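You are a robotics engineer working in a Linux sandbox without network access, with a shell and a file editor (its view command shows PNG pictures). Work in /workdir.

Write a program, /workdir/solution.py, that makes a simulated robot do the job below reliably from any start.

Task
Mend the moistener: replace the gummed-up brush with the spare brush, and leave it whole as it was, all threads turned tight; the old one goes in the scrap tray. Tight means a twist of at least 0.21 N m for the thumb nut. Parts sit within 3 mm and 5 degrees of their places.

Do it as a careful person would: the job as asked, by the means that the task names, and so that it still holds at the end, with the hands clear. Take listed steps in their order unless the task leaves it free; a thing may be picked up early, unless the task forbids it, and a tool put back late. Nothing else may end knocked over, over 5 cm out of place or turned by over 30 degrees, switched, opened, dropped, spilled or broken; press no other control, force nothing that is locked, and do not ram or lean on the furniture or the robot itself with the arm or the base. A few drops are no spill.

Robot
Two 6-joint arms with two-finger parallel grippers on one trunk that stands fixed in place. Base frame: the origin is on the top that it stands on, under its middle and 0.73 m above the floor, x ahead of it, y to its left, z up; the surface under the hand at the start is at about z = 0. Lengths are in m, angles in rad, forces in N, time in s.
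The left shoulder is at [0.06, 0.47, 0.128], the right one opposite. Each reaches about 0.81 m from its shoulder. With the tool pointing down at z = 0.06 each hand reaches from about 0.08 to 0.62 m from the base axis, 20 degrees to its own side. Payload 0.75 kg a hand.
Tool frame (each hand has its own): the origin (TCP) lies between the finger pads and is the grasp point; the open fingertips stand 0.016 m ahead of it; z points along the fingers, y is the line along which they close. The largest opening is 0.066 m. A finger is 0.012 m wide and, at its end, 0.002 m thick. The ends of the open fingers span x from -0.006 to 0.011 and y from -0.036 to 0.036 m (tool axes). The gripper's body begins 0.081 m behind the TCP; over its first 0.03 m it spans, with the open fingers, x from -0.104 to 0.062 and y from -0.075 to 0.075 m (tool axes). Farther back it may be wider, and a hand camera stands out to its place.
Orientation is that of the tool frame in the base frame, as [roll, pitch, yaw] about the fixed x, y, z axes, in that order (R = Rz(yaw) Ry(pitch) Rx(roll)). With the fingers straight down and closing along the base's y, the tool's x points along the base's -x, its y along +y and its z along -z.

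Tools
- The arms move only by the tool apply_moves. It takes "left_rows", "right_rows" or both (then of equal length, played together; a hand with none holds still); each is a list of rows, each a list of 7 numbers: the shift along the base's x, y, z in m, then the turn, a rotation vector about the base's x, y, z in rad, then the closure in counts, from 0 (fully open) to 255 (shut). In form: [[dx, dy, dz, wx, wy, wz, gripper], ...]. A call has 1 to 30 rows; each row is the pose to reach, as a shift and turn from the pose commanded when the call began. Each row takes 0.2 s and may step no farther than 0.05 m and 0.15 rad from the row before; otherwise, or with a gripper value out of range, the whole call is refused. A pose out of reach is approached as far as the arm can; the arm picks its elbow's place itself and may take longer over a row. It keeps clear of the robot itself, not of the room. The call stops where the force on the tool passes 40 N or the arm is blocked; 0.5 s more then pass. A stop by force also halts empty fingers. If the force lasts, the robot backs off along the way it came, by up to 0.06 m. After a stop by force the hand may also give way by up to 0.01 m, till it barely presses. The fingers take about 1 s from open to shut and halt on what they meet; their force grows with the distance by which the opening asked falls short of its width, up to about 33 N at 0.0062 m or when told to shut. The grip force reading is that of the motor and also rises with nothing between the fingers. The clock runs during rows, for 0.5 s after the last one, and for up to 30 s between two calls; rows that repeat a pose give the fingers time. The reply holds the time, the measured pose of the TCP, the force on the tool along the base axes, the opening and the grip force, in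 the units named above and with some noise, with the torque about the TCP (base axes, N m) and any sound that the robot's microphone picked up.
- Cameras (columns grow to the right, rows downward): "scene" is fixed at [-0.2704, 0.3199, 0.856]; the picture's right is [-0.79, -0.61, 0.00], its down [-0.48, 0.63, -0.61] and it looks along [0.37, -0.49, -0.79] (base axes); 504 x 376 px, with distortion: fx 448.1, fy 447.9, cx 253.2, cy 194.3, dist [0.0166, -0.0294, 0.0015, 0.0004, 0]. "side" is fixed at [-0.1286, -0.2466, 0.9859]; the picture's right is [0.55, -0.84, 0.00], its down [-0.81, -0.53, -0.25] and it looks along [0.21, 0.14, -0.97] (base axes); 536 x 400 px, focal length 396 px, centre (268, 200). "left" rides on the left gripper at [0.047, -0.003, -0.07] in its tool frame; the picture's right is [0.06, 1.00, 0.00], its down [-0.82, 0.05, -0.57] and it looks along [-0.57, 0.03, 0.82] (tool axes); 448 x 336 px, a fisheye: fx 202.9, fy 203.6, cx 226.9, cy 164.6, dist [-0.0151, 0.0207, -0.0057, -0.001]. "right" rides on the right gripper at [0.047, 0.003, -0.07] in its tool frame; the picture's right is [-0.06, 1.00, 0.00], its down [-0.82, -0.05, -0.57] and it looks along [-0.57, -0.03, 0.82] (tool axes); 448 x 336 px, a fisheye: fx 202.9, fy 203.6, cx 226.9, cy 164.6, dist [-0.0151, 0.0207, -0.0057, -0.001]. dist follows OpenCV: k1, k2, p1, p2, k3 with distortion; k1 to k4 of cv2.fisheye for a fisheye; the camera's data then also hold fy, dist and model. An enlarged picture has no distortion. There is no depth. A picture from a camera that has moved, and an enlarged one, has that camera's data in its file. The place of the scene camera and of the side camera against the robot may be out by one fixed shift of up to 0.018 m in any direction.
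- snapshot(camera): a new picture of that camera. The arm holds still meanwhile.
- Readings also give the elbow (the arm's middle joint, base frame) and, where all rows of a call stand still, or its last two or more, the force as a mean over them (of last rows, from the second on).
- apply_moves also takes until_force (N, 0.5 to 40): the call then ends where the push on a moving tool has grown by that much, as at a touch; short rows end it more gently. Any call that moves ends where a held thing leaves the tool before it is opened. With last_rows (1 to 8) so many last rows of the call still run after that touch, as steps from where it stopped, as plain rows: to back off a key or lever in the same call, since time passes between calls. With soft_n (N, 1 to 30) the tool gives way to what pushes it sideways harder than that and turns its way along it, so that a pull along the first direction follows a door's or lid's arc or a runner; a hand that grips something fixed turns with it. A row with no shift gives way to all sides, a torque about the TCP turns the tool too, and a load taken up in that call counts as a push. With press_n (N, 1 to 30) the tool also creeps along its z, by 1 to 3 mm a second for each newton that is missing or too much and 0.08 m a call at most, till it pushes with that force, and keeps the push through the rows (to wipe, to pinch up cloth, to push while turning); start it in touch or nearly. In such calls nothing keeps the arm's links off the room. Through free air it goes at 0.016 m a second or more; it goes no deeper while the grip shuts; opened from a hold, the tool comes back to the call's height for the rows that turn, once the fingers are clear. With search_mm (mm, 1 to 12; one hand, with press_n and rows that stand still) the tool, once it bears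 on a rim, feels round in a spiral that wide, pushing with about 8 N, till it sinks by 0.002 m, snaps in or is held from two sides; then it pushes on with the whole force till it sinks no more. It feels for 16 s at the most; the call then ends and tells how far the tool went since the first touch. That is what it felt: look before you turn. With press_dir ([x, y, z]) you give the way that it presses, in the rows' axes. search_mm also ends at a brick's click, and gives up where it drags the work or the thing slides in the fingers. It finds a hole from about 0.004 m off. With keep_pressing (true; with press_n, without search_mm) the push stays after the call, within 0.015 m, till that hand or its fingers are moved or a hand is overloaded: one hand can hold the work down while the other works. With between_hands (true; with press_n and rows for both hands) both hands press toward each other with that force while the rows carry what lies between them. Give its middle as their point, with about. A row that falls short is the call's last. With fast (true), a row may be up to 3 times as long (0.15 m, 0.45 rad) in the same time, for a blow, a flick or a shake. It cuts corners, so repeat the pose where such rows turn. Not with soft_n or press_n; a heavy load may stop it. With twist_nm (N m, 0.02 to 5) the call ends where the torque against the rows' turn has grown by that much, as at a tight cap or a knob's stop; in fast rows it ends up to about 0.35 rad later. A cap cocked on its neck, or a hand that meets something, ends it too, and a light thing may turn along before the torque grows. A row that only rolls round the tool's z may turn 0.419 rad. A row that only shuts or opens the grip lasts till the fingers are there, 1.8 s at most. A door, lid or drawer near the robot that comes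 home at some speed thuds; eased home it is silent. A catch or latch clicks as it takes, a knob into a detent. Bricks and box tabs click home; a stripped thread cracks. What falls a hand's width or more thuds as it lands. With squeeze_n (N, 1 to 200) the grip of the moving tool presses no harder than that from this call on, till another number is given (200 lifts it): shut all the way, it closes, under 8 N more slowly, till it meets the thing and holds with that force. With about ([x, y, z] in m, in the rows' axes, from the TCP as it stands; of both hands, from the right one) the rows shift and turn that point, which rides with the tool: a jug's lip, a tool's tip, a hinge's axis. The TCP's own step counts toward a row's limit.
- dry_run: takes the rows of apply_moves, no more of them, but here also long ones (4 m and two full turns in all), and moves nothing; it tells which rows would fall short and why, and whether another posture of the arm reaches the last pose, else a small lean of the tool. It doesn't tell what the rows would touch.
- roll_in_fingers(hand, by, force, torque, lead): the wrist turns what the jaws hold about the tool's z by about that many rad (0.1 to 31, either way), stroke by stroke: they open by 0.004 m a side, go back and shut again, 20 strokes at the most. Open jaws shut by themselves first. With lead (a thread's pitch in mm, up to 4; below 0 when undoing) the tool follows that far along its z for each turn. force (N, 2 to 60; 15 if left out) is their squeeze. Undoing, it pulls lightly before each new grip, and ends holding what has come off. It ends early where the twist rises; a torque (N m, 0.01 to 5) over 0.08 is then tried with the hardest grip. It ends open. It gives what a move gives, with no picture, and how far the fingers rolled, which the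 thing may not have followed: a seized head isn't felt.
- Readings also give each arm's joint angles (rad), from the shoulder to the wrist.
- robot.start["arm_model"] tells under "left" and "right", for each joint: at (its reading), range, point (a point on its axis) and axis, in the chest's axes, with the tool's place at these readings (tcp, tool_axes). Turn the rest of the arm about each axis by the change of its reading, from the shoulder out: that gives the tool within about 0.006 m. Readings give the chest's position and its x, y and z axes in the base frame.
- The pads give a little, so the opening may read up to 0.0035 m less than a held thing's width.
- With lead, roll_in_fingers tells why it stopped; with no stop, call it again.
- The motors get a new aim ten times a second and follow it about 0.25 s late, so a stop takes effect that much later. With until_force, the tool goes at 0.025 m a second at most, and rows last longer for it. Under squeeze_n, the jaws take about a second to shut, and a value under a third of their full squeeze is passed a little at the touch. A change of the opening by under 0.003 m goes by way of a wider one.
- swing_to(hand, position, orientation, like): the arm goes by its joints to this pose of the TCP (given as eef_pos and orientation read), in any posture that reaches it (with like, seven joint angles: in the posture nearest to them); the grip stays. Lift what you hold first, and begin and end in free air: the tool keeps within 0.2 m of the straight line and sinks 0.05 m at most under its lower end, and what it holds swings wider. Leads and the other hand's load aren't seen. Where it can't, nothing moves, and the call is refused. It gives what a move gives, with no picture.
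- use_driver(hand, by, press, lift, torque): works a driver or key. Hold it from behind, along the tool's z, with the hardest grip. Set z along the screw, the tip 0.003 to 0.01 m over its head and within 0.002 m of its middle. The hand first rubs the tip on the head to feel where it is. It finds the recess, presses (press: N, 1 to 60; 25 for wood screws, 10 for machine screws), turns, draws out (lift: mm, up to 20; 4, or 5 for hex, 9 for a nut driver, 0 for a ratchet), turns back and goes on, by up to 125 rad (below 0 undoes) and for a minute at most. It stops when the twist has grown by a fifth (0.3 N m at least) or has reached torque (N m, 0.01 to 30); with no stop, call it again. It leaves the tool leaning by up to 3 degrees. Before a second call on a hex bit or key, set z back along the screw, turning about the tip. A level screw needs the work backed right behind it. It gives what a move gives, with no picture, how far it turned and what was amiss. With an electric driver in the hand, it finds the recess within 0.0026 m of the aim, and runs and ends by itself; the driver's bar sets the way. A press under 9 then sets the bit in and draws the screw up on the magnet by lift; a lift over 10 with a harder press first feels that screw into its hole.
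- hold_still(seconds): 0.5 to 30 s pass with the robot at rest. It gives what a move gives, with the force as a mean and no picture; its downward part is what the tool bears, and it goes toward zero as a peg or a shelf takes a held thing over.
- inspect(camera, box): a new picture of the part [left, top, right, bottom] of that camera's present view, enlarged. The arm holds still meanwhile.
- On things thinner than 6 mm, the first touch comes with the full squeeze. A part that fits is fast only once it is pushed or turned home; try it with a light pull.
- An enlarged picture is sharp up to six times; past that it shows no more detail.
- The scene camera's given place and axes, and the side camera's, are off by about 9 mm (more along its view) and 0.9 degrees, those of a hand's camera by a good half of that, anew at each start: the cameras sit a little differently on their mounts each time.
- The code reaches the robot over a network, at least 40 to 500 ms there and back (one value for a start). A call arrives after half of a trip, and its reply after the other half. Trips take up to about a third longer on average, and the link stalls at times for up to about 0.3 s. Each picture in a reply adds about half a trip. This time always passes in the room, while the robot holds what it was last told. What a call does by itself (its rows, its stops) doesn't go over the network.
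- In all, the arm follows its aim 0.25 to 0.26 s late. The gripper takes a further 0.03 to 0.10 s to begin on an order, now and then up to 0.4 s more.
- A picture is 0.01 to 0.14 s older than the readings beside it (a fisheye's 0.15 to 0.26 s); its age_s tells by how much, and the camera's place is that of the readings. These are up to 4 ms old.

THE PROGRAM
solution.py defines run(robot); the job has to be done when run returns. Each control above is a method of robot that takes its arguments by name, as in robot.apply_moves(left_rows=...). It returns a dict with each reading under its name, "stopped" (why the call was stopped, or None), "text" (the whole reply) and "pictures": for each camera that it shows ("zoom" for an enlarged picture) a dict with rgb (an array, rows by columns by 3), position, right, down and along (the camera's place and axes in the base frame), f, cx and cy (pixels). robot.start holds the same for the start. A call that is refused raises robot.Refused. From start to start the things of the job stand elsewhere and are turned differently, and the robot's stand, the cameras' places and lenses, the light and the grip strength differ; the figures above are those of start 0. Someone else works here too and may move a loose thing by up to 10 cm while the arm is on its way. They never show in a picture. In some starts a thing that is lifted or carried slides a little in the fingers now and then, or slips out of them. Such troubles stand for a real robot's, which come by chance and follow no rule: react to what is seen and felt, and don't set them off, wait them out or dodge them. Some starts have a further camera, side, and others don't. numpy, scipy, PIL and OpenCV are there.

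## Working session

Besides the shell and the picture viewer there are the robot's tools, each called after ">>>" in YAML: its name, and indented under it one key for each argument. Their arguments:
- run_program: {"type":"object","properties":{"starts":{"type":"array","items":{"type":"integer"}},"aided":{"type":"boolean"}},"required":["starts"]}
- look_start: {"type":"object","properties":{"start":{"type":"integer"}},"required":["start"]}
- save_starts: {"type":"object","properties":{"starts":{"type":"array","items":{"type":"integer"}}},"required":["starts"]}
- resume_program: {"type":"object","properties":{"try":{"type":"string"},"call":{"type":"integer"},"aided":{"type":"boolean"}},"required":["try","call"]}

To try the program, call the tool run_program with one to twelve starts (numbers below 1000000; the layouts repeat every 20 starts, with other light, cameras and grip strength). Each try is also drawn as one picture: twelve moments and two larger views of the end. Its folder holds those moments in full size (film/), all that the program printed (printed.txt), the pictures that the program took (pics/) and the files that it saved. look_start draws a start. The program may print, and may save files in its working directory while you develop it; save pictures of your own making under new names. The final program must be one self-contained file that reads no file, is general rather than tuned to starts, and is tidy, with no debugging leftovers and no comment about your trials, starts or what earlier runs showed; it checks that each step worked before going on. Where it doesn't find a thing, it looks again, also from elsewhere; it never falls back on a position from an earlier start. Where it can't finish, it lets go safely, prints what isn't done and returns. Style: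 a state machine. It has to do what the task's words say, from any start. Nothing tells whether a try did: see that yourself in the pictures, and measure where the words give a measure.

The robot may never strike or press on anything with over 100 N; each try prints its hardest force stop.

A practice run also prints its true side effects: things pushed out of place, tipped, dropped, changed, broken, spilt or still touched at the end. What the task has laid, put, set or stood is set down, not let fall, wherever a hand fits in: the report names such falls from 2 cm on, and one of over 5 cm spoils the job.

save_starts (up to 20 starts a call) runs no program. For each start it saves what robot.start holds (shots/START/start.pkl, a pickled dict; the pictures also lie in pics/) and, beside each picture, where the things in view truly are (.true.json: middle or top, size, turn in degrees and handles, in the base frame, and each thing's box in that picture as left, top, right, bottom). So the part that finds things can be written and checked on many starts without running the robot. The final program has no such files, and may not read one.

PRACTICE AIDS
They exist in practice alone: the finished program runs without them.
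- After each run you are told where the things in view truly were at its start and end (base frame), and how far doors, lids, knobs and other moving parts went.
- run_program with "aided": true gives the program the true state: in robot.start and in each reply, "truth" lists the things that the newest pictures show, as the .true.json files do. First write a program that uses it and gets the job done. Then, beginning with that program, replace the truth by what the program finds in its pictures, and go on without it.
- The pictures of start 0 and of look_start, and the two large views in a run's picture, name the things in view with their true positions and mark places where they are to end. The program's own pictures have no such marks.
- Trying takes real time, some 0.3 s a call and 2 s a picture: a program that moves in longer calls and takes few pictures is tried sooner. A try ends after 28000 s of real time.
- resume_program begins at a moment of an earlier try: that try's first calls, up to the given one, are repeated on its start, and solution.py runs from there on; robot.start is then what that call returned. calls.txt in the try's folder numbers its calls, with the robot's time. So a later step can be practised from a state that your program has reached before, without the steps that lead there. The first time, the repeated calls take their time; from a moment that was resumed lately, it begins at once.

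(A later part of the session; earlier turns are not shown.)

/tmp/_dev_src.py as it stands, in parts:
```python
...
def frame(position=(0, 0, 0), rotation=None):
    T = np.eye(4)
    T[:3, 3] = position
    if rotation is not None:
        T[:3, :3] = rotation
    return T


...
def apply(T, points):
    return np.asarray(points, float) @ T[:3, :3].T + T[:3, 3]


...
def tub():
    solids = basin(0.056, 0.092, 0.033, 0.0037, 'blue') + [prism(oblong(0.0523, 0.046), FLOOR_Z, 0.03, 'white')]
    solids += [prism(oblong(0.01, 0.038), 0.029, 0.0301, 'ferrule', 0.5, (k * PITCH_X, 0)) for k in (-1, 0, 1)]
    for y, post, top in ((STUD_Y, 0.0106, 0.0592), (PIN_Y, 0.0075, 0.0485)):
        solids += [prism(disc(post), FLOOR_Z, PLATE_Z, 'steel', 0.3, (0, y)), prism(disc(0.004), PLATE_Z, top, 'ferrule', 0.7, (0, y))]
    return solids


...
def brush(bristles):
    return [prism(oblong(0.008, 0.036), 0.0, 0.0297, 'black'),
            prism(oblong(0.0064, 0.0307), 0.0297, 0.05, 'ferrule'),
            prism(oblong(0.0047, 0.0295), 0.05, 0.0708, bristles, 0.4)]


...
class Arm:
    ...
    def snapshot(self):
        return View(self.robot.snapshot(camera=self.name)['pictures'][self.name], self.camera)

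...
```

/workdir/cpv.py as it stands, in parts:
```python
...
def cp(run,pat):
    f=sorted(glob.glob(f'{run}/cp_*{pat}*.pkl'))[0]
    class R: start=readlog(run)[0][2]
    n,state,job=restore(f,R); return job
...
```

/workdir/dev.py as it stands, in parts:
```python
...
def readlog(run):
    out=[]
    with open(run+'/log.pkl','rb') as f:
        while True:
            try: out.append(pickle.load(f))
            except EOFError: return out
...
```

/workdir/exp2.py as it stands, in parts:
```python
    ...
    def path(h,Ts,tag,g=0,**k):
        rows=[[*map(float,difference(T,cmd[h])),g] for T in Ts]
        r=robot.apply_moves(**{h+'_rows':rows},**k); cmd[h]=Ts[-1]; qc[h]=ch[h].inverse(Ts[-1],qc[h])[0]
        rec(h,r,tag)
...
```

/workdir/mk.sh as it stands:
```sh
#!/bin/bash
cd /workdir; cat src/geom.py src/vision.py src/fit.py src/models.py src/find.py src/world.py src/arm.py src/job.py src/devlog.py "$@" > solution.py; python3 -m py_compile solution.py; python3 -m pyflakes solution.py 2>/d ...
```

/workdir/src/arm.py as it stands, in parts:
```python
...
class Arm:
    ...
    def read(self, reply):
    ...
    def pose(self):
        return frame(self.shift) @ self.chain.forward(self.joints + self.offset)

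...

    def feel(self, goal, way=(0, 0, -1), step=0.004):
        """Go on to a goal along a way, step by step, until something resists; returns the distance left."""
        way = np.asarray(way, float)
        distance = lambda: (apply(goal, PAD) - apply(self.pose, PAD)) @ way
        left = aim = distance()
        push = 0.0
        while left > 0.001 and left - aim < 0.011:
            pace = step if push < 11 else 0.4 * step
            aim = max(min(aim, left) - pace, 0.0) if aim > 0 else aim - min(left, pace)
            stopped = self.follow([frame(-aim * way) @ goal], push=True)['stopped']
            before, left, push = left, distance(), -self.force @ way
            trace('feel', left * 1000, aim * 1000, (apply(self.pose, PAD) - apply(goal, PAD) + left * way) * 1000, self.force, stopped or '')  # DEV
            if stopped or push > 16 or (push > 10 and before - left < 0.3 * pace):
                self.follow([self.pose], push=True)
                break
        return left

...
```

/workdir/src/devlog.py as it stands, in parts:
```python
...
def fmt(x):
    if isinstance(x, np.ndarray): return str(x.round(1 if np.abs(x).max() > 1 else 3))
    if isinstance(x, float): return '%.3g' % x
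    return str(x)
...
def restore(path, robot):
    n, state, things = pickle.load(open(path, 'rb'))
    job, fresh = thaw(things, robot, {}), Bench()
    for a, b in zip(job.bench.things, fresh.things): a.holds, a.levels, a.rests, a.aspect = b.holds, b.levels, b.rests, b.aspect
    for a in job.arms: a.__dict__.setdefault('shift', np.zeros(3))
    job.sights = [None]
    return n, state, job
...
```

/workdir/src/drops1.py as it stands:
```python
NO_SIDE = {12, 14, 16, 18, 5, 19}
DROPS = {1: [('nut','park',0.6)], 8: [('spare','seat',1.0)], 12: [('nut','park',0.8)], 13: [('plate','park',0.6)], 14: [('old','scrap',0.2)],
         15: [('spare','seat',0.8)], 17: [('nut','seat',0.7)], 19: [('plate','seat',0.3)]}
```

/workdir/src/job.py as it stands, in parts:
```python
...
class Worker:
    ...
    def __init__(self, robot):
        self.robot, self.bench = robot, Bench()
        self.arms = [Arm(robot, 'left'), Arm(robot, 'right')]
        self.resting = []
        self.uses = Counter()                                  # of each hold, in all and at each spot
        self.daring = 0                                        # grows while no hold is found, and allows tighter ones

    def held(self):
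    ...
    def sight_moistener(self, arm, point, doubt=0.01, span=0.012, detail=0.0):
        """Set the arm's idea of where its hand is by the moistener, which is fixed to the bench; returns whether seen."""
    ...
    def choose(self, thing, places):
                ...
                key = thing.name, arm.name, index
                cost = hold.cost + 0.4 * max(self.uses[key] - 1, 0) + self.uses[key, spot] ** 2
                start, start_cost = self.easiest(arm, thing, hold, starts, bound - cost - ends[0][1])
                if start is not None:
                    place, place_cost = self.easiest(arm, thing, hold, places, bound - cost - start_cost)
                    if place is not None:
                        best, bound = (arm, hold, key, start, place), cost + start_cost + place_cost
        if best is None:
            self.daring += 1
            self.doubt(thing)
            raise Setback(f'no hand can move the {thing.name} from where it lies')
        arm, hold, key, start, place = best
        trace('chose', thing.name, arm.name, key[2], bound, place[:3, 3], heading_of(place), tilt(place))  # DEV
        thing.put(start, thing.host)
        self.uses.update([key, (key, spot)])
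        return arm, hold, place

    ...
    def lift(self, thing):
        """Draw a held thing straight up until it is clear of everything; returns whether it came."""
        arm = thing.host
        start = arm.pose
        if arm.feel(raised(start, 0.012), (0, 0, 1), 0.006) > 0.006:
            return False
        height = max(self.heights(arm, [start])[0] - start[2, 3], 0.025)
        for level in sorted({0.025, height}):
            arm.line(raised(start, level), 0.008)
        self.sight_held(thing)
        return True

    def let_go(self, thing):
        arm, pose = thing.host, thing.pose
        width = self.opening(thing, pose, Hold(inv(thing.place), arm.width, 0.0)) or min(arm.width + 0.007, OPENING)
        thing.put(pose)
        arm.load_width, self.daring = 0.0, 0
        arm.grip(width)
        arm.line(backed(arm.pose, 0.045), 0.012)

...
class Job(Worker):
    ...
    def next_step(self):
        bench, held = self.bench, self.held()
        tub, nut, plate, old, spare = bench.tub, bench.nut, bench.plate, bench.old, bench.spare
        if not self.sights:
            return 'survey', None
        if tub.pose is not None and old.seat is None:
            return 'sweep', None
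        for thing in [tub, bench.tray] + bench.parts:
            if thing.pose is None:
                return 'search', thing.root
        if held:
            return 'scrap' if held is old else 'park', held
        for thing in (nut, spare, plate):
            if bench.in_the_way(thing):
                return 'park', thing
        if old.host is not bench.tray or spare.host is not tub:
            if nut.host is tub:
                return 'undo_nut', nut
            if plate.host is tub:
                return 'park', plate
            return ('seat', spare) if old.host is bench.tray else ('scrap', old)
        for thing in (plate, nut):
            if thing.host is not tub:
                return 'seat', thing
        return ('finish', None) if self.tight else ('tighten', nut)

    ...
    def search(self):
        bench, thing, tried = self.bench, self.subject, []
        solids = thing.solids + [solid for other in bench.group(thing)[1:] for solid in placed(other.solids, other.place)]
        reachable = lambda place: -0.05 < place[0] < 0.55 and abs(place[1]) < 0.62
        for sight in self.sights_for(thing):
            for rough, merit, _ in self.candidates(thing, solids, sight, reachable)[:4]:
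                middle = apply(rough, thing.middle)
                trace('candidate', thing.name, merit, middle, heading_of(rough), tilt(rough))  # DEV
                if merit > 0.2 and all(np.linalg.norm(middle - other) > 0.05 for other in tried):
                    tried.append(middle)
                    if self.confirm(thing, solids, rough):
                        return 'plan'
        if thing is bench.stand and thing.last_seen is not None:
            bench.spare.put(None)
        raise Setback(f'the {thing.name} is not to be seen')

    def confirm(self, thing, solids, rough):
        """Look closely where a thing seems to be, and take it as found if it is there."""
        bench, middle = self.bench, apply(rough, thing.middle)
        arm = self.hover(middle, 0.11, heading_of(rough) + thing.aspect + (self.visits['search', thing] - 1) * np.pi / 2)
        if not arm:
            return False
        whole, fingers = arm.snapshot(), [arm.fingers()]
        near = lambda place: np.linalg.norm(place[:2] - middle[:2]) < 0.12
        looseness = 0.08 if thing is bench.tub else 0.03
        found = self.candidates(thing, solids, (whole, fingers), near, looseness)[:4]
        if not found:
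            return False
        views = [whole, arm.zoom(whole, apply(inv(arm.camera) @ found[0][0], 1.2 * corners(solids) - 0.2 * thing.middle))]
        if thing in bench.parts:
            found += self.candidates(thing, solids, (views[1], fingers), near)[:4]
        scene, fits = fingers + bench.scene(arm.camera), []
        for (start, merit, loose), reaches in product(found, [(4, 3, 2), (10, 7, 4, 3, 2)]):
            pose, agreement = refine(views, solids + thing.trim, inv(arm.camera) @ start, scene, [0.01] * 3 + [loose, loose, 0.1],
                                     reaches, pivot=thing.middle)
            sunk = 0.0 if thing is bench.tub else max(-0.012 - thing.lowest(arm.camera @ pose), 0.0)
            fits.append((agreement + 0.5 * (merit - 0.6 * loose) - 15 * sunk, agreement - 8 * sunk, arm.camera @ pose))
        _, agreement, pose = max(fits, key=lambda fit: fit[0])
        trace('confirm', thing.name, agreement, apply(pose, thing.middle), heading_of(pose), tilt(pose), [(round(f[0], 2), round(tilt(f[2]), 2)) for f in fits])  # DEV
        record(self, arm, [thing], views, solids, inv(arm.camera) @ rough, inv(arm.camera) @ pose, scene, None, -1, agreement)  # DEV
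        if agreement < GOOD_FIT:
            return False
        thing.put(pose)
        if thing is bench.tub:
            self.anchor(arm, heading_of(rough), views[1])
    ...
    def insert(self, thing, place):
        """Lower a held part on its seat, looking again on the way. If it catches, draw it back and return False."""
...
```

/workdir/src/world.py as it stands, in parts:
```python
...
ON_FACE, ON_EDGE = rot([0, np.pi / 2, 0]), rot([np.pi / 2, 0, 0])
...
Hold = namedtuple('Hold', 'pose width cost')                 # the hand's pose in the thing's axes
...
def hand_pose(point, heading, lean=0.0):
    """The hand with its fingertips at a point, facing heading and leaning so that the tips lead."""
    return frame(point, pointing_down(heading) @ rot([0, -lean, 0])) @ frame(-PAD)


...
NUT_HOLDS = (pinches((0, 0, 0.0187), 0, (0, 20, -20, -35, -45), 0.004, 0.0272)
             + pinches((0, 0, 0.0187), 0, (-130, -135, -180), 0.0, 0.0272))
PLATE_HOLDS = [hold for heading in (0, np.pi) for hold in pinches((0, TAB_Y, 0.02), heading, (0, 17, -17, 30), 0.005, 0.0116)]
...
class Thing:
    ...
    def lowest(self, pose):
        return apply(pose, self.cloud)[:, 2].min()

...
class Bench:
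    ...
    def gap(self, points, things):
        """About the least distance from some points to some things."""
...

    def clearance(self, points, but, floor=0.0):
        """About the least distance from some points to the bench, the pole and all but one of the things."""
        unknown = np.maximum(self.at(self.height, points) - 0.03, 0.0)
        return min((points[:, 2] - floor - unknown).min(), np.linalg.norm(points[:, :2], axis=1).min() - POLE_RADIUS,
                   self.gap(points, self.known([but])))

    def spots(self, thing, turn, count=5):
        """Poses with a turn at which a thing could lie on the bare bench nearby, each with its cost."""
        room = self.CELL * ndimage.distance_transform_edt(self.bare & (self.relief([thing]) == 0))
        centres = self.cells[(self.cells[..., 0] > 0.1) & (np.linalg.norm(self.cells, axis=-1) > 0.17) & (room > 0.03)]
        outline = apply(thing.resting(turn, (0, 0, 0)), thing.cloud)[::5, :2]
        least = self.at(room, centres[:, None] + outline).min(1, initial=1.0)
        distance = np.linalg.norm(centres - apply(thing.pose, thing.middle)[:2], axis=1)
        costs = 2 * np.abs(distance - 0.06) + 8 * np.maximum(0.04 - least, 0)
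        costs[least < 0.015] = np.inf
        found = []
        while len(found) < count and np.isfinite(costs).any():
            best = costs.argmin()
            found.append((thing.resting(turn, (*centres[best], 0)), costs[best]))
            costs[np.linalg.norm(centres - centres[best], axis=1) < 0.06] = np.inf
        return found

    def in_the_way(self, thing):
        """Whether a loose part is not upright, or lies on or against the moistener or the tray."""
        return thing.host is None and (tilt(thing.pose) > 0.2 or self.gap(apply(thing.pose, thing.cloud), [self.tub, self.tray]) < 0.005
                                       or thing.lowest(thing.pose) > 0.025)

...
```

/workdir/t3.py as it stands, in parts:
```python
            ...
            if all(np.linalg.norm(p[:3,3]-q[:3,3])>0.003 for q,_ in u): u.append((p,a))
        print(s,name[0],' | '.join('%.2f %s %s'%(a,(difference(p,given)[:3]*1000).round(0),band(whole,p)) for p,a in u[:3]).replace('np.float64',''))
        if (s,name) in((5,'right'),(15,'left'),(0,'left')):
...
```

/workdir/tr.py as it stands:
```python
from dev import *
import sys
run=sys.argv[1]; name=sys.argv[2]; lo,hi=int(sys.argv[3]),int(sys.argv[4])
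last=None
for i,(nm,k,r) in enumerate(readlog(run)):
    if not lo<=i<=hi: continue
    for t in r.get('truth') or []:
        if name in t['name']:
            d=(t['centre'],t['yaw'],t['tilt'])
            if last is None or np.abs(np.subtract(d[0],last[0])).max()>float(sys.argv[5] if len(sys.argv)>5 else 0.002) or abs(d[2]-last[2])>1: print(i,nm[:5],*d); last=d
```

```bash
cd /workdir && f(){ sed 's/np.float64//g' runs/022_start$1/trace.txt | awk -v a=$2 -v b=$3 '$1>=a && $1<=b' | cut -c1-100; }; n=$(grep -m1 'took spare' runs/022_start42/trace.txt | cut -d' ' -f1); echo $n; f 42 $n $((n+135)) | grep -v 'saw spare' | head -70; cat > jt.py <<'E'
import sys,numpy as np
from dev import readlog
L=readlog(sys.argv[1]); name=sys.argv[2]
for i in range(int(sys.argv[3]),int(sys.argv[4])):
    x=L[i]; r=x[2]
    if x[0]=='snapshot':
        t=[t for t in r['truth'] if t['name'].startswith(name)]
        if t: print(i,'   truth',t[0]['centre'],t[0]['yaw'],t[0]['tilt'])
    if x[0]!='apply_moves': continue
    a='right' if 'right_rows' in x[1] else 'left'
    odd=[l[60:150] for l in r['text'].split('\n') if 'short' in l]
    print(i,len(x[1][a+'_rows']),np.round(r[a+'_eef_pos'],3),np.round(r[a+'_joint angles'],2)[[0,1,3,4,5,6]],np.round(r[a+'_force'],0),r['stopped'] or '',odd or '')
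E
```

```text
240
240 took spare brush 0.0118 [-0.552  0.062  0.35 ] [ 4.4 -1.2 -1.3]
241 feel 5.63 6 [0.664 0.869 0.   ] [ 0.5  1.1 -6.8] 
242 feel -1.11 0 [ 0.122 -0.047  0.   ] [-0.4  0.  -6.1] 
248 feel -1.52 1.13 [-0.204 -0.506  0.   ] [ 7.5 19.2  2.7] 
250 saw moistener 0.77 [-0.243 -0.602  0.082] [2.6 4.  1.7]
255 feel 35.1 39.5 [ 0.395 -0.358  0.   ] [ 8.6 18.9  2.4] 
256 feel 31.9 31.1 [-0.161  0.12   0.   ] [ 8.5 18.5  2.3] 
257 feel 27.5 27.1 [-1.  -0.4  0. ] [ 6.4 12.9  3. ] 
258 feel 23.1 23.1 [-0.399  0.101  0.   ] [1.  3.7 3.5] 
259 feel 22.5 19.1 [ 1.3 -0.5  0. ] [ 0.4 -0.9  3.1] 
260 feel 19 15.1 [-0.4  1.   0. ] [2.1 2.2 3.6] 
261 feel 12.2 11.1 [-1.3  0.   0. ] [1.6 3.1 4. ] 
262 feel 10.3 7.1 [-1.4 -0.2  0. ] [-3.5 -8.2 -0.3] 
263 feel 6.58 3.1 [-1.   1.2  0. ] [1.3 1.9 4.8] 
264 feel 2.63 0 [-1.6  1.2  0. ] [-1.1 -2.5  2.1] 
265 feel 0.52 -2.63 [-2.1  0.9  0. ] [0.6 1.8 3.8] 
267 saw moistener 0.788 [0.2 1.4 0.1] [-1.5 -3.7  0.6]
273 feel 34.5 34.4 [-0.369 -0.315  0.   ] [ 6.  13.5  0.1] 
274 feel 31.5 30.4 [-1.1 -0.7  0. ] [2.8 4.3 3.3] 
275 feel 31.2 26.4 [-0.934 -0.52   0.   ] [-1.8 -5.1  1.8] 
276 feel 29.6 22.4 [0.4 3.6 0. ] [-0.2  2.   5.4] 
277 feel 28.7 18.4 [1.1 4.7 0. ] [ 3.9  7.4 15.8] 
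280 inserted [ 1.3  5.9 21.1 36.6 -7.4  6.9]
283 feel 10 11.5 [-1.4 -1.2  0. ] [-4.4 -9.4 -1.9] 
284 feel 4.3 6.02 [-0.5  1.   0. ] [ 8.2 20.7  3.5] 
285 feel -2.02 0.297 [ 0.851 -0.817  0.   ] [ 9.  19.3  3.5] 
287 saw moistener 0.79 [ 0.226 -0.175  0.478] [ 5.7  0.2 -1.5]
292 feel 39 40.6 [ 0.721 -0.549  0.   ] [ 5.3 11.3  3.3] 
293 feel 37.4 35 [ 0.15  -0.479  0.   ] [ 0.4 -0.5  0.8] 
294 feel 35.3 31 [0.7 1.1 0. ] [0.7 3.4 3.7] 
295 feel 24.7 27 [ 0.197 -0.188  0.   ] [2.2 4.3 4.1] 
296 feel 21.8 20.7 [0.034 0.033 0.   ] [-0.6 -0.9  1.2] 
297 feel 20.7 16.7 [-0.098 -0.231  0.   ] [-0.2 -1.4  2. ] 
298 feel 15.7 12.7 [-0.555 -0.49   0.   ] [1.4 2.9 3.9] 
299 feel 10.6 8.72 [0.8 1.1 0. ] [0.5 1.9 3.7] 
300 feel 3.22 4.72 [0.927 0.308 0.   ] [ 5.1 11.4  2.8] 
301 feel -0.647 0 [-1.4  0.7  0. ] [3.1 7.2 1.1] 
303 saw moistener 0.792 [-0.174  0.111 -0.684] [-9.1 -1.4  2.7]
308 feel 36 35.2 [ 0.724 -0.383  0.   ] [3.6 9.  2.3] 
309 feel 32.6 31.2 [ 0.5 -1.5  0. ] [2.9 4.6 3. ] 
310 feel 32.1 27.2 [-1.  -1.1  0. ] [ -5.9 -13.2  -1.4] 
311 feel 30.2 23.2 [-0.546  0.533  0.   ] [-0.7 -3.   2.3] 
312 feel 28.7 19.2 [0.205 0.805 0.   ] [ 2.4  1.3 16.1] 
315 inserted [ 0.1  2.6 20.3 39.1  5.1  8.3]
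318 feel 7.42 9.7 [-0.5 -1.1  0. ] [-1.  -1.4  0.9] 
319 feel 3.03 3.42 [ 0.956 -0.858  0.   ] [ 8.2 20.2  2.7] 
320 feel 3.35 0 [0.703 0.448 0.   ] [ 7.8 17.4  5.3] 
321 feel -3.07 -3.35 [-0.52   0.079  0.   ] [1.7 4.  4.5] 
323 saw moistener 0.804 [ 0.326 -0.353  0.599] [ 4.6  2.1 -2.3]
330 feel 41.9 41.3 [0.884 0.781 0.   ] [1.2 2.6 3.7] 
331 feel 37.7 37.3 [0.355 0.044 0.   ] [ 5.6 10.9  3.4] 
332 feel 29.9 33.3 [-1.1  0.9  0. ] [ 8.7 17.2  2.9] 
333 feel 26.2 25.9 [-1.4  0.3  0. ] [ 7.5 17.   2.2] 
334 feel 20.3 21.9 [-0.814 -0.044  0.   ] [ 7.2 18.   1.8] 
335 feel 17.1 16.3 [-0.363  0.409  0.   ] [ 6.2 17.7  2. ] 
336 feel 12.6 12.3 [-0.289 -0.135  0.   ] [ 4.6 11.3  2.4] 
337 feel 8.93 8.34 [0.234 0.527 0.   ] [0.6 2.4 4. ] 
338 feel 5.01 4.34 [-0.345  0.204  0.   ] [0.2 2.3 3.9] 
339 feel 2.71 0.337 [-0.193  0.297  0.   ] [0.2 1.5 3.9] 
340 feel 0.675 0 [-0.02  -0.678  0.   ] [0.5 3.1 3.9] 
342 saw moistener 0.785 [-0.676  0.705 -0.301] [-1.5 -1.2  3.4]
348 feel 32.1 33.9 [-0.499 -0.818  0.   ] [ 6.2 11.9  2.2] 
349 feel 30.4 28.1 [-0.967 -0.481  0.   ] [2.4 4.8 2.1] 
350 feel 30 24.1 [-0.503  0.075  0.   ] [-1.1 -2.8  2.2] 
351 feel 29 20.1 [0.2 1.7 0. ] [ 1.   1.9 15.6] 
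354 inserted [-0.1  3.4 20.9 26.7  5.9  1.4]
357 feel 11.9 9.66 [ 0.305 -0.253  0.   ] [-0.4 -1.3  2.2] 
358 feel 3.9 5.66 [-2.1 -2.2  0. ] [ 6.5 13.9  3.9] 
359 feel -2.54 0 [-0.249  0.185  0.   ] [ 7.6 17.5  4.1] 
361 saw moistener 0.842 [ 0.38  -0.72  -0.154] [ 0.1  2.6 -2.6]
```

```bash
cd /workdir && python3 jt.py runs/022_start42 spare 246 287 | cut -c1-130; grep 'chose spare' runs/0{22_start42,21_start22}/trace.txt; sed -n '/== seat_spare/,/took/p' runs/022_start42/trace.txt | grep saw | cut -c1-100
```

```text
247 14 [0.24  0.042 0.157] [ 1.17  0.61  0.92  0.17  1.51 -0.4 ] [ -6. -16.  -6.]  
248 1 [0.241 0.042 0.15 ] [ 1.17  0.61  0.94  0.17  1.49 -0.39] [ 8. 19.  3.]  
249    truth [0.24, 0.051, 0.123] -90.0 1
251    truth [0.24, 0.051, 0.123] -90.0 1
253 1 [0.241 0.041 0.151] [ 1.17  0.61  0.94  0.17  1.48 -0.4 ] [ 3.  8. -0.]  
254 1 [0.242 0.041 0.15 ] [ 1.16  0.62  0.92  0.18  1.51 -0.4 ] [ -7. -16.  -6.]  
255 1 [0.242 0.04  0.141] [ 1.16  0.62  0.96  0.18  1.48 -0.4 ] [ 9. 19.  2.]  
256 1 [0.241 0.041 0.138] [ 1.17  0.61  0.98  0.17  1.45 -0.4 ] [ 8. 18.  2.]  
257 1 [0.24  0.04  0.134] [ 1.17  0.61  1.    0.17  1.44 -0.4 ] [ 6. 13.  3.]  
258 1 [0.241 0.041 0.129] [ 1.17  0.61  1.01  0.18  1.42 -0.41] [1. 4. 4.]  
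259 1 [0.243 0.04  0.128] [ 1.16  0.61  1.02  0.17  1.41 -0.41] [ 0. -1.  3.]  
260 1 [0.241 0.042 0.125] [ 1.17  0.61  1.03  0.17  1.4  -0.41] [2. 2. 4.]  
261 1 [0.24  0.041 0.118] [ 1.17  0.61  1.05  0.17  1.38 -0.41] [2. 3. 4.]  
262 1 [0.24  0.04  0.116] [ 1.17  0.61  1.05  0.17  1.38 -0.41] [-4. -8. -0.]  
263 1 [0.241 0.042 0.112] [ 1.17  0.61  1.06  0.17  1.36 -0.41] [1. 2. 5.]  
264 1 [0.24  0.042 0.109] [ 1.17  0.62  1.07  0.17  1.35 -0.41] [-1. -2.  2.]  
265 1 [0.24  0.042 0.107] [ 1.17  0.62  1.07  0.18  1.35 -0.41] [1. 2. 4.]  
266    truth [0.238, 0.049, 0.079] -90.0 1
268    truth [0.238, 0.049, 0.078] -90.0 1
270 1 [0.241 0.042 0.103] [ 1.17  0.63  1.06  0.17  1.35 -0.41] [ -6. -15.  -2.]  
271 1 [0.243 0.042 0.103] [ 1.17  0.63  1.06  0.17  1.35 -0.41] [-2. -4.  0.]  
272 1 [0.242 0.042 0.102] [ 1.17  0.63  1.07  0.17  1.35 -0.4 ] [ 7. 14. -1.]  
273 1 [0.242 0.042 0.098] [ 1.17  0.63  1.08  0.17  1.33 -0.41] [ 6. 14.  0.]  
274 1 [0.241 0.042 0.096] [ 1.17  0.63  1.09  0.17  1.32 -0.41] [3. 4. 3.]  
275 1 [0.241 0.042 0.095] [ 1.17  0.63  1.09  0.17  1.32 -0.41] [-2. -5.  2.]  
276 1 [0.242 0.046 0.094] [ 1.17  0.63  1.09  0.17  1.3  -0.41] [-0.  2.  5.]  
277 1 [0.243 0.046 0.093] [ 1.17  0.63  1.1   0.17  1.28 -0.41] [ 4.  7. 16.]  
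278 1 [0.243 0.046 0.093] [ 1.17  0.63  1.1   0.17  1.28 -0.41] [ 4.  9. 10.]  
279    truth [0.242, 0.055, 0.065] -90.0 1
281 3 [0.243 0.045 0.102] [ 1.17  0.62  1.08  0.17  1.32 -0.41] [ 1.  0. -6.]  
282 8 [0.241 0.043 0.167] [ 1.17  0.63  0.86  0.16  1.56 -0.39] [ -7. -17.  -6.]  
283 1 [0.24  0.041 0.162] [ 1.17  0.63  0.86  0.16  1.57 -0.39] [-4. -9. -2.]  
284 1 [0.241 0.044 0.156] [ 1.17  0.63  0.88  0.17  1.54 -0.39] [ 8. 21.  4.]  
285 1 [0.242 0.042 0.15 ] [ 1.17  0.62  0.92  0.16  1.51 -0.39] [ 9. 19.  4.]  
286    truth [0.241, 0.05, 0.122] -90.0 1
runs/022_start42/trace.txt:214 chose spare brush right 1 0.285 [0.244 0.055 0.008] 0.000572 0
runs/021_start22/trace.txt:222 chose spare brush right 1 0.202 [0.246 0.052 0.008] 0.0153 0
222 saw moistener 0.808 [-1.8 -0.6 -1.6] [-8.5 15.  -0. ]
227 saw brush stand 0.767 [ 0.  -1.3  0.2] [-5.7 12.3  4.2]
230 saw brush stand 0.698 [-0.035 -0.166  0.5  ] [22.1  2.1 -0.3]
```

```bash
cd /workdir && sed 's/np.float64//g' runs/022_start48/trace.txt | awk '$1>=270' | grep -E '==|confirm|truth|chose|took|set down|inserted' | cut -c1-112 | awk '/inserted/{c++; if(c>2) next} !/inserted/{c=0} {print}' | head -50; python3 tr.py runs/022_start48 'spare brush' 270 1000 0.008 | cut -c1-90 | head -14
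```

```text
276 == search_spare real 924 cpu 106
284 confirm spare brush 0.522 [ 0.315 -0.056  0.041] -0.0119 0.142 [((0.7), (0.05)), ((0.79), (0.14)), ((0.64), 
284      truth [0.304, -0.05, 0.057] -90 26
284 == park_spare real 1017 cpu 126
284 chose spare brush right 9 0.965 [ 0.18 -0.06  0.  ] -0.00579 0
301 took spare brush 0.0614 [-0.3  0.3 -1.2] [-0.8  0.3  2.6]
321 set down 0.282
323 == seat_spare real 1155 cpu 136
323 chose spare brush right 0 0.0378 [ 0.291 -0.058  0.008] -0.00579 0
349 took spare brush 0.0119 [ 0.3 -0.7 -3.1] [ 3.5  0.1 -4.7]
374 inserted [ 2.3  1.4 62.5  3.9 -9.8 -1.6]
392 inserted [ 2.   0.7 62.1  6.1 -8.8 -1.1]
600 == seat_plate real 1975 cpu 229
600 chose keeper plate left 4 0.252 [ 0.291 -0.058  0.038] -0.00579 0
625 took keeper plate 0.0114 [-1.1 -0.5 -0.5] [ 5.7 -2.4  9.2]
663 inserted [  1.   -1.3  11.6 -14.9  17.7  -6.3]
699 inserted [  0.9  -2.1  12.4 -20.2 -76.9  -3.2]
965 == park_plate real 2810 cpu 335
976 set down -4.49
978 == search_spare real 2843 cpu 338
991 confirm spare brush 0.774 [ 0.29  -0.06   0.046] 3.13 0.0241 [((1.06), (0.03)), ((1.11), (0.02)), ((0.51), (
991      truth [0.337, -0.059, 0.04] -89 86
991 == seat_plate real 2911 cpu 363
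991 chose keeper plate left 1 0.503 [ 0.291 -0.058  0.038] -0.00579 0
1017 took keeper plate 0.0114 [ 1.  -0.6 -1.1] [5.4 6.1 6. ]
1056 inserted [  1.2  -1.5   5.6 -27.3 -55.9  -0.8]
1062 == seat_nut real 3065 cpu 385
1062 chose thumb nut right 0 0.0267 [ 0.291 -0.134  0.05 ] 1.3 0
1087 took thumb nut 0.0265 [-1.6  0.4 -1. ] [-2.5 -6.7  0.2]
1129 inserted [  1.7   1.8  -0.6   0.7 -10.4  -1.6]
1135 == search_nut real 3204 cpu 411
1149 confirm thumb nut 0.375 [0.291 0.181 0.023] 0.288 0.083 [((-0.02), (0.04)), ((-0.02), (0.04)), (-0.02, (1.6
1149      truth [0.203, -0.126, 0.013] 10 180
1154 confirm thumb nut 0.268 [0.232 0.105 0.032] -2.26 0.97 [((0.28), (0.96)), ((0.4), (0.97)), ((0.35), (0.03))
1154      truth [0.203, -0.126, 0.013] 10 180
1175 confirm thumb nut 0.401 [0.223 0.139 0.063] 2.58 0.434 [((0.41), (0.01)), ((0.43), (0.01)), ((0.38), (0.38)
1175      truth [0.203, -0.126, 0.013] 10 180
1182 confirm thumb nut 0.643 [ 0.201 -0.137 -0.   ] 3.08 3.03 [((0.58), (3.02)), ((0.87), (3.03)), ((-0.06), (1.
1182      truth [0.203, -0.126, 0.013] 10 180
1182 == park_nut real 3475 cpu 516
1182 chose thumb nut right 6 4.25 [ 0.221 -0.201  0.014] 2.35 1.57
1205 took thumb nut 0.0267 [ 2.2 -0.3 -0.7] [ 2.6  5.2 -5.4]
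1224 set down -4.3
1226 == search_nut real 3580 cpu 544
1236 confirm thumb nut 0.756 [ 0.215 -0.197  0.007] 0.862 1.59 [((1.12), (1.59)), ((1.02), (1.6)), ((0.93), (1.6
1236      truth [0.219, -0.191, 0.014] 50 90
1236 == park_nut real 3623 cpu 563
1236 chose thumb nut right 4 1.58 [ 0.23 -0.27  0.  ] -0.00579 0
1256 took thumb nut 0.0266 [-0.092 -0.288 -0.722] [ 4.5 -0.6  7.2]
1273 set down 10.2
270 apply [0.143, -0.183, 0.075] -88.0 1
273 apply [0.289, -0.049, 0.127] -90.0 1
274 apply [0.304, -0.05, 0.057] -90.0 26
303 apply [0.302, -0.05, 0.058] -90.0 23
304 apply [0.301, -0.05, 0.059] -90.0 19
305 apply [0.298, -0.05, 0.058] -90.0 15
369 apply [0.3, -0.05, 0.058] -90.0 18
371 apply [0.301, -0.05, 0.057] -90.0 21
375 apply [0.298, -0.05, 0.058] -90.0 15
378 apply [0.297, -0.05, 0.058] -90.0 13
385 apply [0.298, -0.05, 0.058] -90.0 15
388 apply [0.299, -0.05, 0.058] -90.0 17
389 apply [0.301, -0.05, 0.056] -90.0 20
393 apply [0.298, -0.05, 0.057] -90.0 16
```

```bash
cd /workdir && sed 's/np.float64//g' runs/022_start48/trace.txt | awk '$1>=1256' | grep -E '==|confirm|truth|chose|took|set down|saw|feel' | cut -c1-100 | awk '/feel/{if($1>1275) next} {print}' | head -44; python3 tr.py runs/022_start48 'thumb nut' 1256 1545 0.01 | cut -c1-70 | head -24
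```

```text
1256 took thumb nut 0.0266 [-0.092 -0.288 -0.722] [ 4.5 -0.6  7.2]
1257 feel 7.38 6 [0.854 0.581 0.   ] [ 0.3  0.9 -6.4] 
1258 feel -1.62 0 [0.229 0.745 0.   ] [-2.8 -1.2 -7.7] 
1262 saw thumb nut 0.758 [5.6 0.2 0.3] [  0.6 -44.5   1.6]
1267 saw thumb nut 0.731 [ 0.917 -0.071  0.285] [ 0.3 12.7  0.3]
1268 feel 41.7 41.7 [-0.354 -0.118  0.   ] [3.1 0.6 3.6] 
1269 feel 36.7 37.7 [-0.355  0.001  0.   ] [3.  0.8 4.6] 
1270 feel 32 32.7 [-0.785  0.034  0.   ] [-1.1 -0.6  3.9] 
1271 feel 30.5 28 [-0.895 -0.247  0.   ] [-3.3 -2.2 10.9] 
1272 feel 30.2 24 [-0.62  -0.076  0.   ] [-0.8 -3.3 23.6] 
1273 set down 10.2
1275 == seat_nut real 3739 cpu 591
1275 chose thumb nut right 0 0.0225 [ 0.291 -0.134  0.05 ] 1.3 0
1280 saw moistener 0.542 [-1.4 -0.2  0.1] [-6.9 -1.4 -2. ]
1284 saw thumb nut 0.646 [-15.8 -11.7 -11.6] [-73.7  94.3 -41.8]
1287 saw thumb nut 0.663 [6.2 0.9 1. ] [ 13.4   7.1 -32. ]
1300 took thumb nut 0.0267 [-0.9  1.1 -0.7] [-1.8 -3.2 -0.5]
1305 saw thumb nut 0.784 [-2.9 -0.1  0.3] [ -2.1 -61.    0.7]
1309 saw moistener 0.557 [-0.4 -1.2  0. ] [-0.7  1.1 -4.2]
1311 saw thumb nut 0.808 [ 0.07  -0.046 -0.215] [-0.  20.3 -0.6]
1322 saw moistener 0.569 [3.1 1.1 2.4] [-8.9 -6.8 -1.4]
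1324 saw thumb nut 0.809 [ 0.081  0.024 -0.217] [-0.   1.9 -0.8]
1339 saw thumb nut 0.758 [-0.114 -0.015  0.237] [ 0.8  6.  -0.9]
1343 saw moistener 0.565 [-0.7 -1.4 -3.7] [4.1 5.  4.6]
1345 saw thumb nut 0.0548 [2.8 0.  0.7] [ 3.4  0.7 -0. ]
1345 == search_nut real 3906 cpu 615
1356 confirm thumb nut 0.271 [0.28  0.212 0.057] -1.71 1.02 [((0.24), (1.38)), ((0.29), (1.44)), ((0
1356      truth [0.263, -0.894, -0.716] 29 90
1371 confirm thumb nut 0.505 [0.241 0.098 0.006] -2.88 0.376 [((0.75), (0.38)), ((0.71), (0.39)), ((
1371 == park_nut real 4089 cpu 677
1371 chose thumb nut left 2 0.465 [0.17 0.1  0.  ] -0.00579 0
1376 saw thumb nut 0.353 [ 0.5 -2.1  8.4] [-36.   -3.7  -8.1]
1376 == search_nut real 4136 cpu 698
1385 confirm thumb nut 0.655 [0.212 0.159 0.028] 1.39 1.61 [((0.41), (0.11)), ((0.44), (0.11)), ((0.
1385 == park_nut real 4190 cpu 723
1385 chose thumb nut left 5 4.05 [0.172 0.19  0.014] -0.00579 1.57
1389 saw thumb nut 0.106 [-0.7 -3.4  0.3] [ 0.3 -0.5  1.6]
1389 == search_nut real 4233 cpu 744
1397 confirm thumb nut 0.42 [0.209 0.121 0.077] -0.155 0.0104 [((0.49), (0.02)), ((0.49), (0.02)), (
1406 confirm thumb nut 0.156 [ 0.416  0.122 -0.029] -1.33 1.61 [((-0.84), (0.04)), ((-0.81), (0.04))
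1413 confirm thumb nut 0.316 [0.256 0.091 0.004] -0.501 0.0488 [((0.4), (0.02)), ((0.38), (0.02)), (
1428 confirm thumb nut 0.387 [0.217 0.152 0.036] 1.8 0.522 [((0.07), (0.68)), ((0.17), (0.77)), ((0.
1441 confirm thumb nut 0.418 [0.222 0.198 0.017] 1.12 0.223 [((0.46), (1.62)), ((0.43), (1.62)), ((0
1445 == search_nut real 4548 cpu 885
1256 apply [0.218, -0.192, 0.014] 51.0 90
1258 apply [0.219, -0.191, 0.027] 50.0 90
1259 apply [0.219, -0.191, 0.039] 50.0 90
1260 apply [0.219, -0.191, 0.054] 50.0 90
1263 apply [0.216, -0.245, 0.035] -111.0 47
1264 apply [0.218, -0.278, 0.039] -145.0 7
1265 apply [0.217, -0.279, 0.028] -145.0 7
1270 apply [0.217, -0.28, 0.015] -144.0 7
1273 apply [0.217, -0.28, 0.013] -144.0 5
1274 apply [0.218, -0.28, 0.013] -144.0 0
1302 apply [0.216, -0.279, 0.024] -146.0 0
1303 apply [0.216, -0.277, 0.037] -146.0 1
1306 apply [0.28, -0.131, 0.121] -115.0 6
1317 apply [0.278, -0.128, 0.11] -115.0 6
1329 apply [0.281, -0.127, 0.097] -115.0 7
1332 apply [0.281, -0.126, 0.083] -114.0 7
1335 apply [0.281, -0.125, 0.072] -114.0 6
1340 apply [0.271, -0.126, 0.059] -112.0 85
1341 apply [0.249, -0.18, 0.031] -165.0 120
1342 snaps [0.185, -0.268, 0.014] -120.0 90
1343 inspe [0.035, -0.529, 0.014] 60.0 90
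1344 snaps [-0.078, -0.729, 0.014] -119.0 90
1345 inspe [-0.075, -0.844, -0.658] 138.0 42
1346 apply [0.263, -0.894, -0.716] 29.0 90
```

```bash
cd /workdir && cat > ed.py <<'E'
def edit(p,*pairs):
    s=open(p).read()
    for a,b in pairs:
        assert s.count(a)==1,(p,s.count(a),a)
        s=s.replace(a,b)
    open(p,'w').write(s)
E
python3 - <<'E'
from ed import edit
edit('src/world.py',
("""(-130, -135, -180), 0.0, 0.0272))""","""(-90, -130, -135, -180), 0.0, 0.0272)
             + [Hold(frame([0, 0, 0.0124], ON_EDGE) @ hand_pose((0, 0, -0.003), 0.0), 0.0247, 1.0)])"""),
("""    def spots(self, thing, turn, count=5):
        \"\"\"Poses with a turn at which a thing could lie on the bare bench nearby, each with its cost.\"\"\"""",
"""    def spots(self, thing, turn, count=12):
        \"\"\"Poses with a turn at which a thing could lie on the bare bench, each with its cost: many of them close to
        the thing and the moistener, and some farther off.\"\"\""""),
("""        costs = 2 * np.abs(distance - 0.06) + 8 * np.maximum(0.04 - least, 0)
""","""        costs = (np.abs(distance - 0.06) + np.linalg.norm(centres - self.tub.pose[:2, 3], axis=1)
                 + 8 * np.maximum(0.04 - least, 0))
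"""),
("axis=1) < 0.06] = np.inf","axis=1) < 0.06 + 0.008 * len(found)] = np.inf"))
edit('src/arm.py',
("def feel(self, goal, way=(0, 0, -1), step=0.004):","def feel(self, goal, way=(0, 0, -1), step=0.004, force=10.0):"),
("pace = step if push < 11 else 0.4 * step","pace = step if push < force + 1 else 0.4 * step"),
("push > 16 or (push > 10 and","push > force + 6 or (push > force and"))
edit('src/job.py',
("(0, 0, 1), 0.006) > 0.006:","(0, 0, 1), 0.006, 14.0) > 0.006:"),
("""        self.daring = 0                                        # grows while no hold is found, and allows tighter ones
""","""        self.stranded, self.daring = None, 0                   # a thing for which no hold is found, and how often
"""),
("""            self.daring += 1
""","""            self.stranded, self.daring = thing, self.daring + 1
"""),
("arm.load_width, self.daring = 0.0, 0","arm.load_width, self.stranded, self.daring = 0.0, None, 0"),
("""        for thing in (nut, spare, plate):
            if bench.in_the_way(thing):
""","""        for thing in bench.parts:
            if (thing is not old and bench.in_the_way(thing)) or (thing is self.stranded and thing.root not in (tub, bench.tray)):
"""),
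("""        if not arm:
            return False
""","""        if not arm:
            return False
        if thing in bench.parts and bench.gap(middle[None], [bench.tub]) < 0.05:
            self.sight_moistener(arm, middle)
"""),
("""            sunk = 0.0 if thing is bench.tub else max(-0.012 - thing.lowest(arm.camera @ pose), 0.0)
""","""            sunk = 0.0 if thing is bench.tub else bench.overlap(thing, arm.camera @ pose)
"""))
edit('src/world.py',
("""    def clearance(self,""","""    def overlap(self, thing, pose):
        \"\"\"How far a thing at a pose would reach into the bench or a fixed brush, beyond what a poor sight explains.\"\"\"
        brushes = [brush for brush in self.brushes if brush.pose is not None]
        inner = apply(pose, np.vstack([thing.cloud, (thing.cloud + thing.middle) / 2]))
        return max(-0.012 - thing.lowest(pose), 5 * (-0.003 - self.gap(inner, brushes)), 0.0)

    def clearance(self,"""))
edit('src/devlog.py',("    job.sights = [None]","    job.sights = [None]; job.__dict__.setdefault('stranded', None)"))
E
./mk.sh src/inject.py src/drops1.py; cat > /tmp/t1.py <<'E'
import sys; sys.path.insert(0,'/workdir')
from cpv import *
import time
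class Stop(Exception): pass
def stop(*a): raise Stop()
runs=[(r[5:],'park_plate') for r in sorted(glob.glob('runs/02[12]_*')) if glob.glob(r+'/cp_*park_plate*')]
for run,pat in runs+[('022_start37','park_nut'),('022_start37',sorted(glob.glob('runs/022_start37/cp_*park_nut*'))[1][-17:-4])]:
    job=cp('runs/'+run,pat); job.take=job.cross=stop; t=time.time(); print(run,pat,end=' ')
    dev.trace=lambda *a:print(' '.join(fmt(x) for x in a),end=' ')
    try: getattr(job,'park' if 'park' in pat else 'seat')()
    except Stop: print('    %.1f s'%(time.time()-t))
    except Setback as e: print(e)
E
python3 /tmp/t1.py 2>&1 | tail -26 | cut -c1-170
```

```text
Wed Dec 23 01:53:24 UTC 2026
021_start20 park_plate chose keeper plate right 4 0.614 [ 0.29 -0.28  0.  ] 0.00626 0     2.9 s
021_start22 park_plate chose keeper plate left 0 0.576 [0.39 0.3  0.  ] 0.0153 0     1.0 s
021_start23 park_plate chose keeper plate left 0 0.712 [0.39 0.25 0.  ] 0.00839 0     0.5 s
021_start24 park_plate chose keeper plate right 0 0.463 [ 0.16 -0.09  0.  ] 0.022 0     0.5 s
021_start25 park_plate chose keeper plate left 0 0.736 [0.4  0.37 0.  ] 0.0072 0     0.8 s
021_start26 park_plate chose keeper plate left 4 1.1 [0.39 0.35 0.  ] 0.806 0     3.9 s
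021_start27 park_plate chose keeper plate left 4 0.508 [0.13 0.12 0.  ] -0.0138 0     0.3 s
021_start28 park_plate chose keeper plate left 4 0.886 [0.14 0.1  0.  ] -0.00959 0     3.3 s
021_start29 park_plate chose keeper plate right 0 0.766 [ 0.35 -0.38  0.  ] 0.00885 0     3.3 s
021_start30 park_plate chose keeper plate left 0 0.984 [0.33 0.22 0.  ] -0.0137 0     4.2 s
021_start31 park_plate chose keeper plate left 0 0.381 [0.13 0.12 0.  ] 0.0434 0     0.7 s
022_start32 park_plate chose keeper plate left 0 0.618 [0.4  0.33 0.  ] 0.0199 0     1.1 s
022_start33 park_plate chose keeper plate right 0 0.644 [ 0.11 -0.23  0.  ] 0.0063 0     4.9 s
022_start34 park_plate chose keeper plate left 4 0.586 [0.12 0.14 0.  ] 0.0187 0     0.6 s
022_start35 park_plate chose keeper plate left 4 1.25 [0.43 0.41 0.  ] -1.57 0     18.8 s
022_start36 park_plate chose keeper plate left 0 0.449 [ 0.15 -0.09  0.  ] -0.00397 0     0.3 s
022_start37 park_plate chose keeper plate left 0 0.474 [0.12 0.14 0.  ] 0.0047 0     0.4 s
022_start38 park_plate chose keeper plate left 4 1.29 [0.45 0.41 0.  ] -1.56 0     14.1 s
022_start39 park_plate chose keeper plate left 0 0.45 [0.12 0.13 0.  ] -0.00766 0     0.3 s
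022_start41 park_plate chose keeper plate left 0 0.618 [0.12 0.14 0.  ] 0.00666 0     0.8 s
022_start42 park_plate chose keeper plate left 4 0.602 [0.38 0.06 0.  ] 0.000572 0     1.3 s
022_start45 park_plate chose keeper plate left 0 0.749 [0.4  0.38 0.  ] 0.00241 0     1.1 s
022_start48 park_plate chose keeper plate left 4 0.682 [0.13 0.14 0.  ] -0.00579 0     1.6 s
022_start37 park_nut     0.3 s
022_start37 0446_park_nut chose thumb nut left 5 3.13 [0.161 0.071 0.014] -2.35 1.57     49.7 s
```

```bash
cd /workdir && sed -i 's/-0.05 < place\[0\] < 0.55 and/-0.05 < place[0] < 0.6 and/' src/job.py && grep -h ' twist stopped' runs/02[12]_*/trace.txt | sed 's/stopped in row//; s/(.*measured one//' | awk '{printf "%s:%s ", $3, $6} END{print ""}'; tail -4 runs/022_start33/calls.txt; ls runs/022_start33/cp_* | tail -2; python3 jt.py runs/022_start33 thumb 526 539 | cut -c1-200; ls *.py | tr '\n' ' '
```

```text
9:0.02] 5:0.02] 3:-0.02] 22:-0.2] 6:-0.11] 13:-0.21] 4:-0.08] 20:-0.28] 12:-0.1] 5:-0.1] 6:-0.07] 4:-0.29] 6:-0.05] 10:-0.09] 13:-0.13] 18:-0.17] 7:-0.11] 15:-0.17] 
535 813.9 s snapshot
536 814.5 s inspect
537 816.2 s apply_moves
538 819.3 s apply_moves
runs/022_start33/cp_0468_tighten_nut.pkl
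runs/022_start33/cp_0536_finish.pkl
526 1 [ 0.243 -0.131  0.073] [ 1.07  0.22  1.83  0.    1.13 -0.89] [2. 3. 1.]  
527 2 [ 0.243 -0.131  0.073] [ 1.07  0.22  1.83  0.    1.13 -0.51] [-1. -3.  0.]  
528 1 [ 0.24  -0.13   0.069] [ 1.08  0.23  1.82  0.    1.13 -0.5 ] [-4. -9.  0.]  
529 1 [ 0.242 -0.129  0.074] [ 1.08  0.22  1.82  0.    1.12 -0.5 ] [ 0.  3. -5.]  
530 1 [ 0.242 -0.129  0.072] [ 1.08  0.22  1.82  0.    1.12 -0.5 ] [-1.  0.  4.]  
531 1 [ 0.242 -0.129  0.072] [ 1.08  0.22  1.82  0.    1.12 -0.5 ] [-3. -3.  8.]  
532 28 [ 0.242 -0.129  0.072] [ 1.08  0.22  1.82  0.    1.12 -0.45] [-2. -3. -3.] stopped in row 4 (right hand): the torque grew by the amount asked; the commanded pose is now the measured one 
533 1 [ 0.242 -0.129  0.072] [ 1.08  0.22  1.82  0.    1.12 -0.45] [-0. -3. -2.]  
534 3 [ 0.241 -0.13   0.105] [ 1.08  0.18  1.76  0.01  1.23 -0.47] [-0. -1. -6.]  
535    truth [0.24, -0.126, 0.055] -92.0 0
537 1 [ 0.24  -0.131  0.116] [ 1.08  0.16  1.75  0.01  1.26 -0.47] [ 1. -0. -8.]  
538 12 [ 0.242 -0.354  0.241] [ 0.56 -0.48  1.98  0.    1.63 -0.  ] [-0. -0. -6.]  
an1.py an2.py an3.py an4.py cal.py col.py common.py cpv.py dev.py devrun.py devrun_draft.py dims.py dims2.py ed.py el.py ev.py exp1.py exp10.py exp2.py exp3.py exp4.py exp5.py exp6.py exp7.py exp8.py exp9.py fing.py fing2.py hb.py hb2.py hb3.py hb4.py hv.py jt.py kf.py mont.py ms.py mv.py r1.py r2.py reach.py rect.py replay.py showlog.py sl.py smoke.py solution.py t1.py t10.py t11.py t12.py t13.py t2.py t3.py t4.py t5.py t6.py t7.py t8.py t9.py tb.py tb2.py th.py thunt.py tools_list.py tr.py vm.py 
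```

```bash
cd /workdir && cat > solution.py <<'E'
def run(robot):
    def nut():
        return [t['yaw'] for t in robot.snapshot(camera='right')['truth'] if t['name'] == 'thumb nut']
    def sweep(grip, count):
        out = []
        for k in range(count):
            r = robot.apply_moves(right_rows=[[0, 0, 0, 0, 0, 0.012, grip]] * 3)
            out.append('%.3f:%.2f' % (r['right_joint angles'][6], r['right_moment'][2]) + (str(nut()) if grip and k % 3 == 2 else ''))
        print(' '.join(out))
    print('nut', nut())
    sweep(255, 24)
    robot.apply_moves(right_rows=[[0, 0, 0, 0, 0, 0, 80]])
    print('free')
    sweep(80, 5)
E
```

```text
(no output)
```

>>> resume_program:
  try: "022_start33"
  call: 532
  aided: true

```text
start 33: the program ran to its end; ended at 851 s after 40 calls; force stops 0; side effects: none; picture: runs/023_start33/film.png
truly, at the start (base frame, m): clean brush middle [0.208, -0.05, 0.044], turned -90.0 degrees; spare brush middle [0.328, -0.235, 0.042], turned -122.0 degrees; clean brush middle [0.272, -0.05, 0.044], turned -90.0 degrees; keeper plate middle [0.24, -0.05, 0.056], turned -90.0 degrees; thumb nut middle [0.24, -0.126, 0.055], turned -90.0 degrees; gummed-up brush middle [0.24, -0.05, 0.044], turned -90.0 degrees; wet scrap top [0.23, 0.19, 0.004], turned -90.0 degrees; leaflet middle [0.509, 0.074, 0.133], turned -88.0 degrees; scrap tray middle [0.23, 0.19, 0.02], turned -90.0 degrees; brush stand middle [0.328, -0.235, 0.01], turned -122.0 degrees
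truly, at the end (base frame, m): clean brush middle [0.208, -0.05, 0.044], turned -90.0 degrees; spare brush middle [0.24, -0.05, 0.044], turned -90.0 degrees; clean brush middle [0.272, -0.05, 0.044], turned -90.0 degrees; keeper plate middle [0.24, -0.05, 0.056], turned -90.0 degrees; thumb nut middle [0.24, -0.126, 0.055], turned -76.0 degrees; gummed-up brush middle [0.23, 0.188, 0.04], turned -90.0 degrees; wet scrap top [0.23, 0.19, 0.004], turned -90.0 degrees; brush stand middle [0.328, -0.235, 0.01], turned -122.0 degrees; scrap tray middle [0.23, 0.19, 0.02], turned -90.0 degrees; leaflet middle [0.509, 0.074, 0.133], turned -88.0 degrees
nut [-93.0]
-0.459:-0.27 -0.473:-0.31 -0.482:-0.27[-91.0] -0.497:-0.30 -0.506:-0.26 -0.525:-0.26[-89.0] -0.536:-0.27 -0.545:-0.26 -0.555:-0.29[-87.0] -0.567:-0.27 -0.579:-0.31 -0.595:-0.26[-85.0] -0.607:-0.22 -0.621:-0.17 -0.637:-0.16[-83.0] -0.644:-0.18 -0.658:-0.20 -0.672:-0.19[-81.0] -0.681:-0.18 -0.695:-0.11 -0.707:-0.15[-79.0] -0.716:-0.12 -0.731:-0.18 -0.744:-0.13[-77.0]
free
-0.764:-0.09 -0.777:-0.09 -0.792:-0.03[-76.0] -0.806:-0.01 -0.810:-0.08
```

```bash
cd /workdir && cat > solution.py <<'E'
def run(robot):
    def nut():
        return [t['yaw'] for t in robot.snapshot(camera='right')['truth'] if t['name'] == 'thumb nut']
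    def sweep(grip, count, step):
        out = []
        for k in range(count):
            r = robot.apply_moves(right_rows=[[0, 0, 0, 0, 0, step, grip]] * 3)
            out.append('%.2f:%.2f' % (r['right_joint angles'][6], r['right_moment'][2]) + (str(nut()) if grip and k % 4 == 3 else '')
                       + ''.join(l for l in r['text'].split('\n') if 'sound' in l or 'crack' in l))
        print(' '.join(out))
    print('nut', nut())
    if robot.start['t'] > 500:
        sweep(255, 48, -0.025)
    else:
        sweep(255, 20, 0.025)
    robot.apply_moves(right_rows=[[0, 0, 0, 0, 0, 0, 80]])
    print('free')
    sweep(80, 5, -0.025)
    sweep(80, 5, 0.025)
E
grep -m2 stroke runs/022_start33/trace.txt; n=$(grep -m1 stroke runs/022_start33/trace.txt | cut -d' ' -f1); python3 jt.py runs/022_start33 thumb $((n-2)) $((n+1)) | cut -c1-120
```

```text
69 stroke 5.23 0.0264 43 
77 stroke 5.23 0.0269 44.1 
67 1 [ 0.242 -0.13   0.072] [1.08 0.21 1.84 0.   1.1  2.62] [-4. -6. -1.]  
68 1 [ 0.241 -0.13   0.072] [1.08 0.21 1.84 0.01 1.1  2.62] [-4. -8. -0.]  
69 15 [ 0.241 -0.13   0.072] [ 1.08  0.21  1.84  0.01  1.11 -2.61] [-3. -6. 10.]  
```

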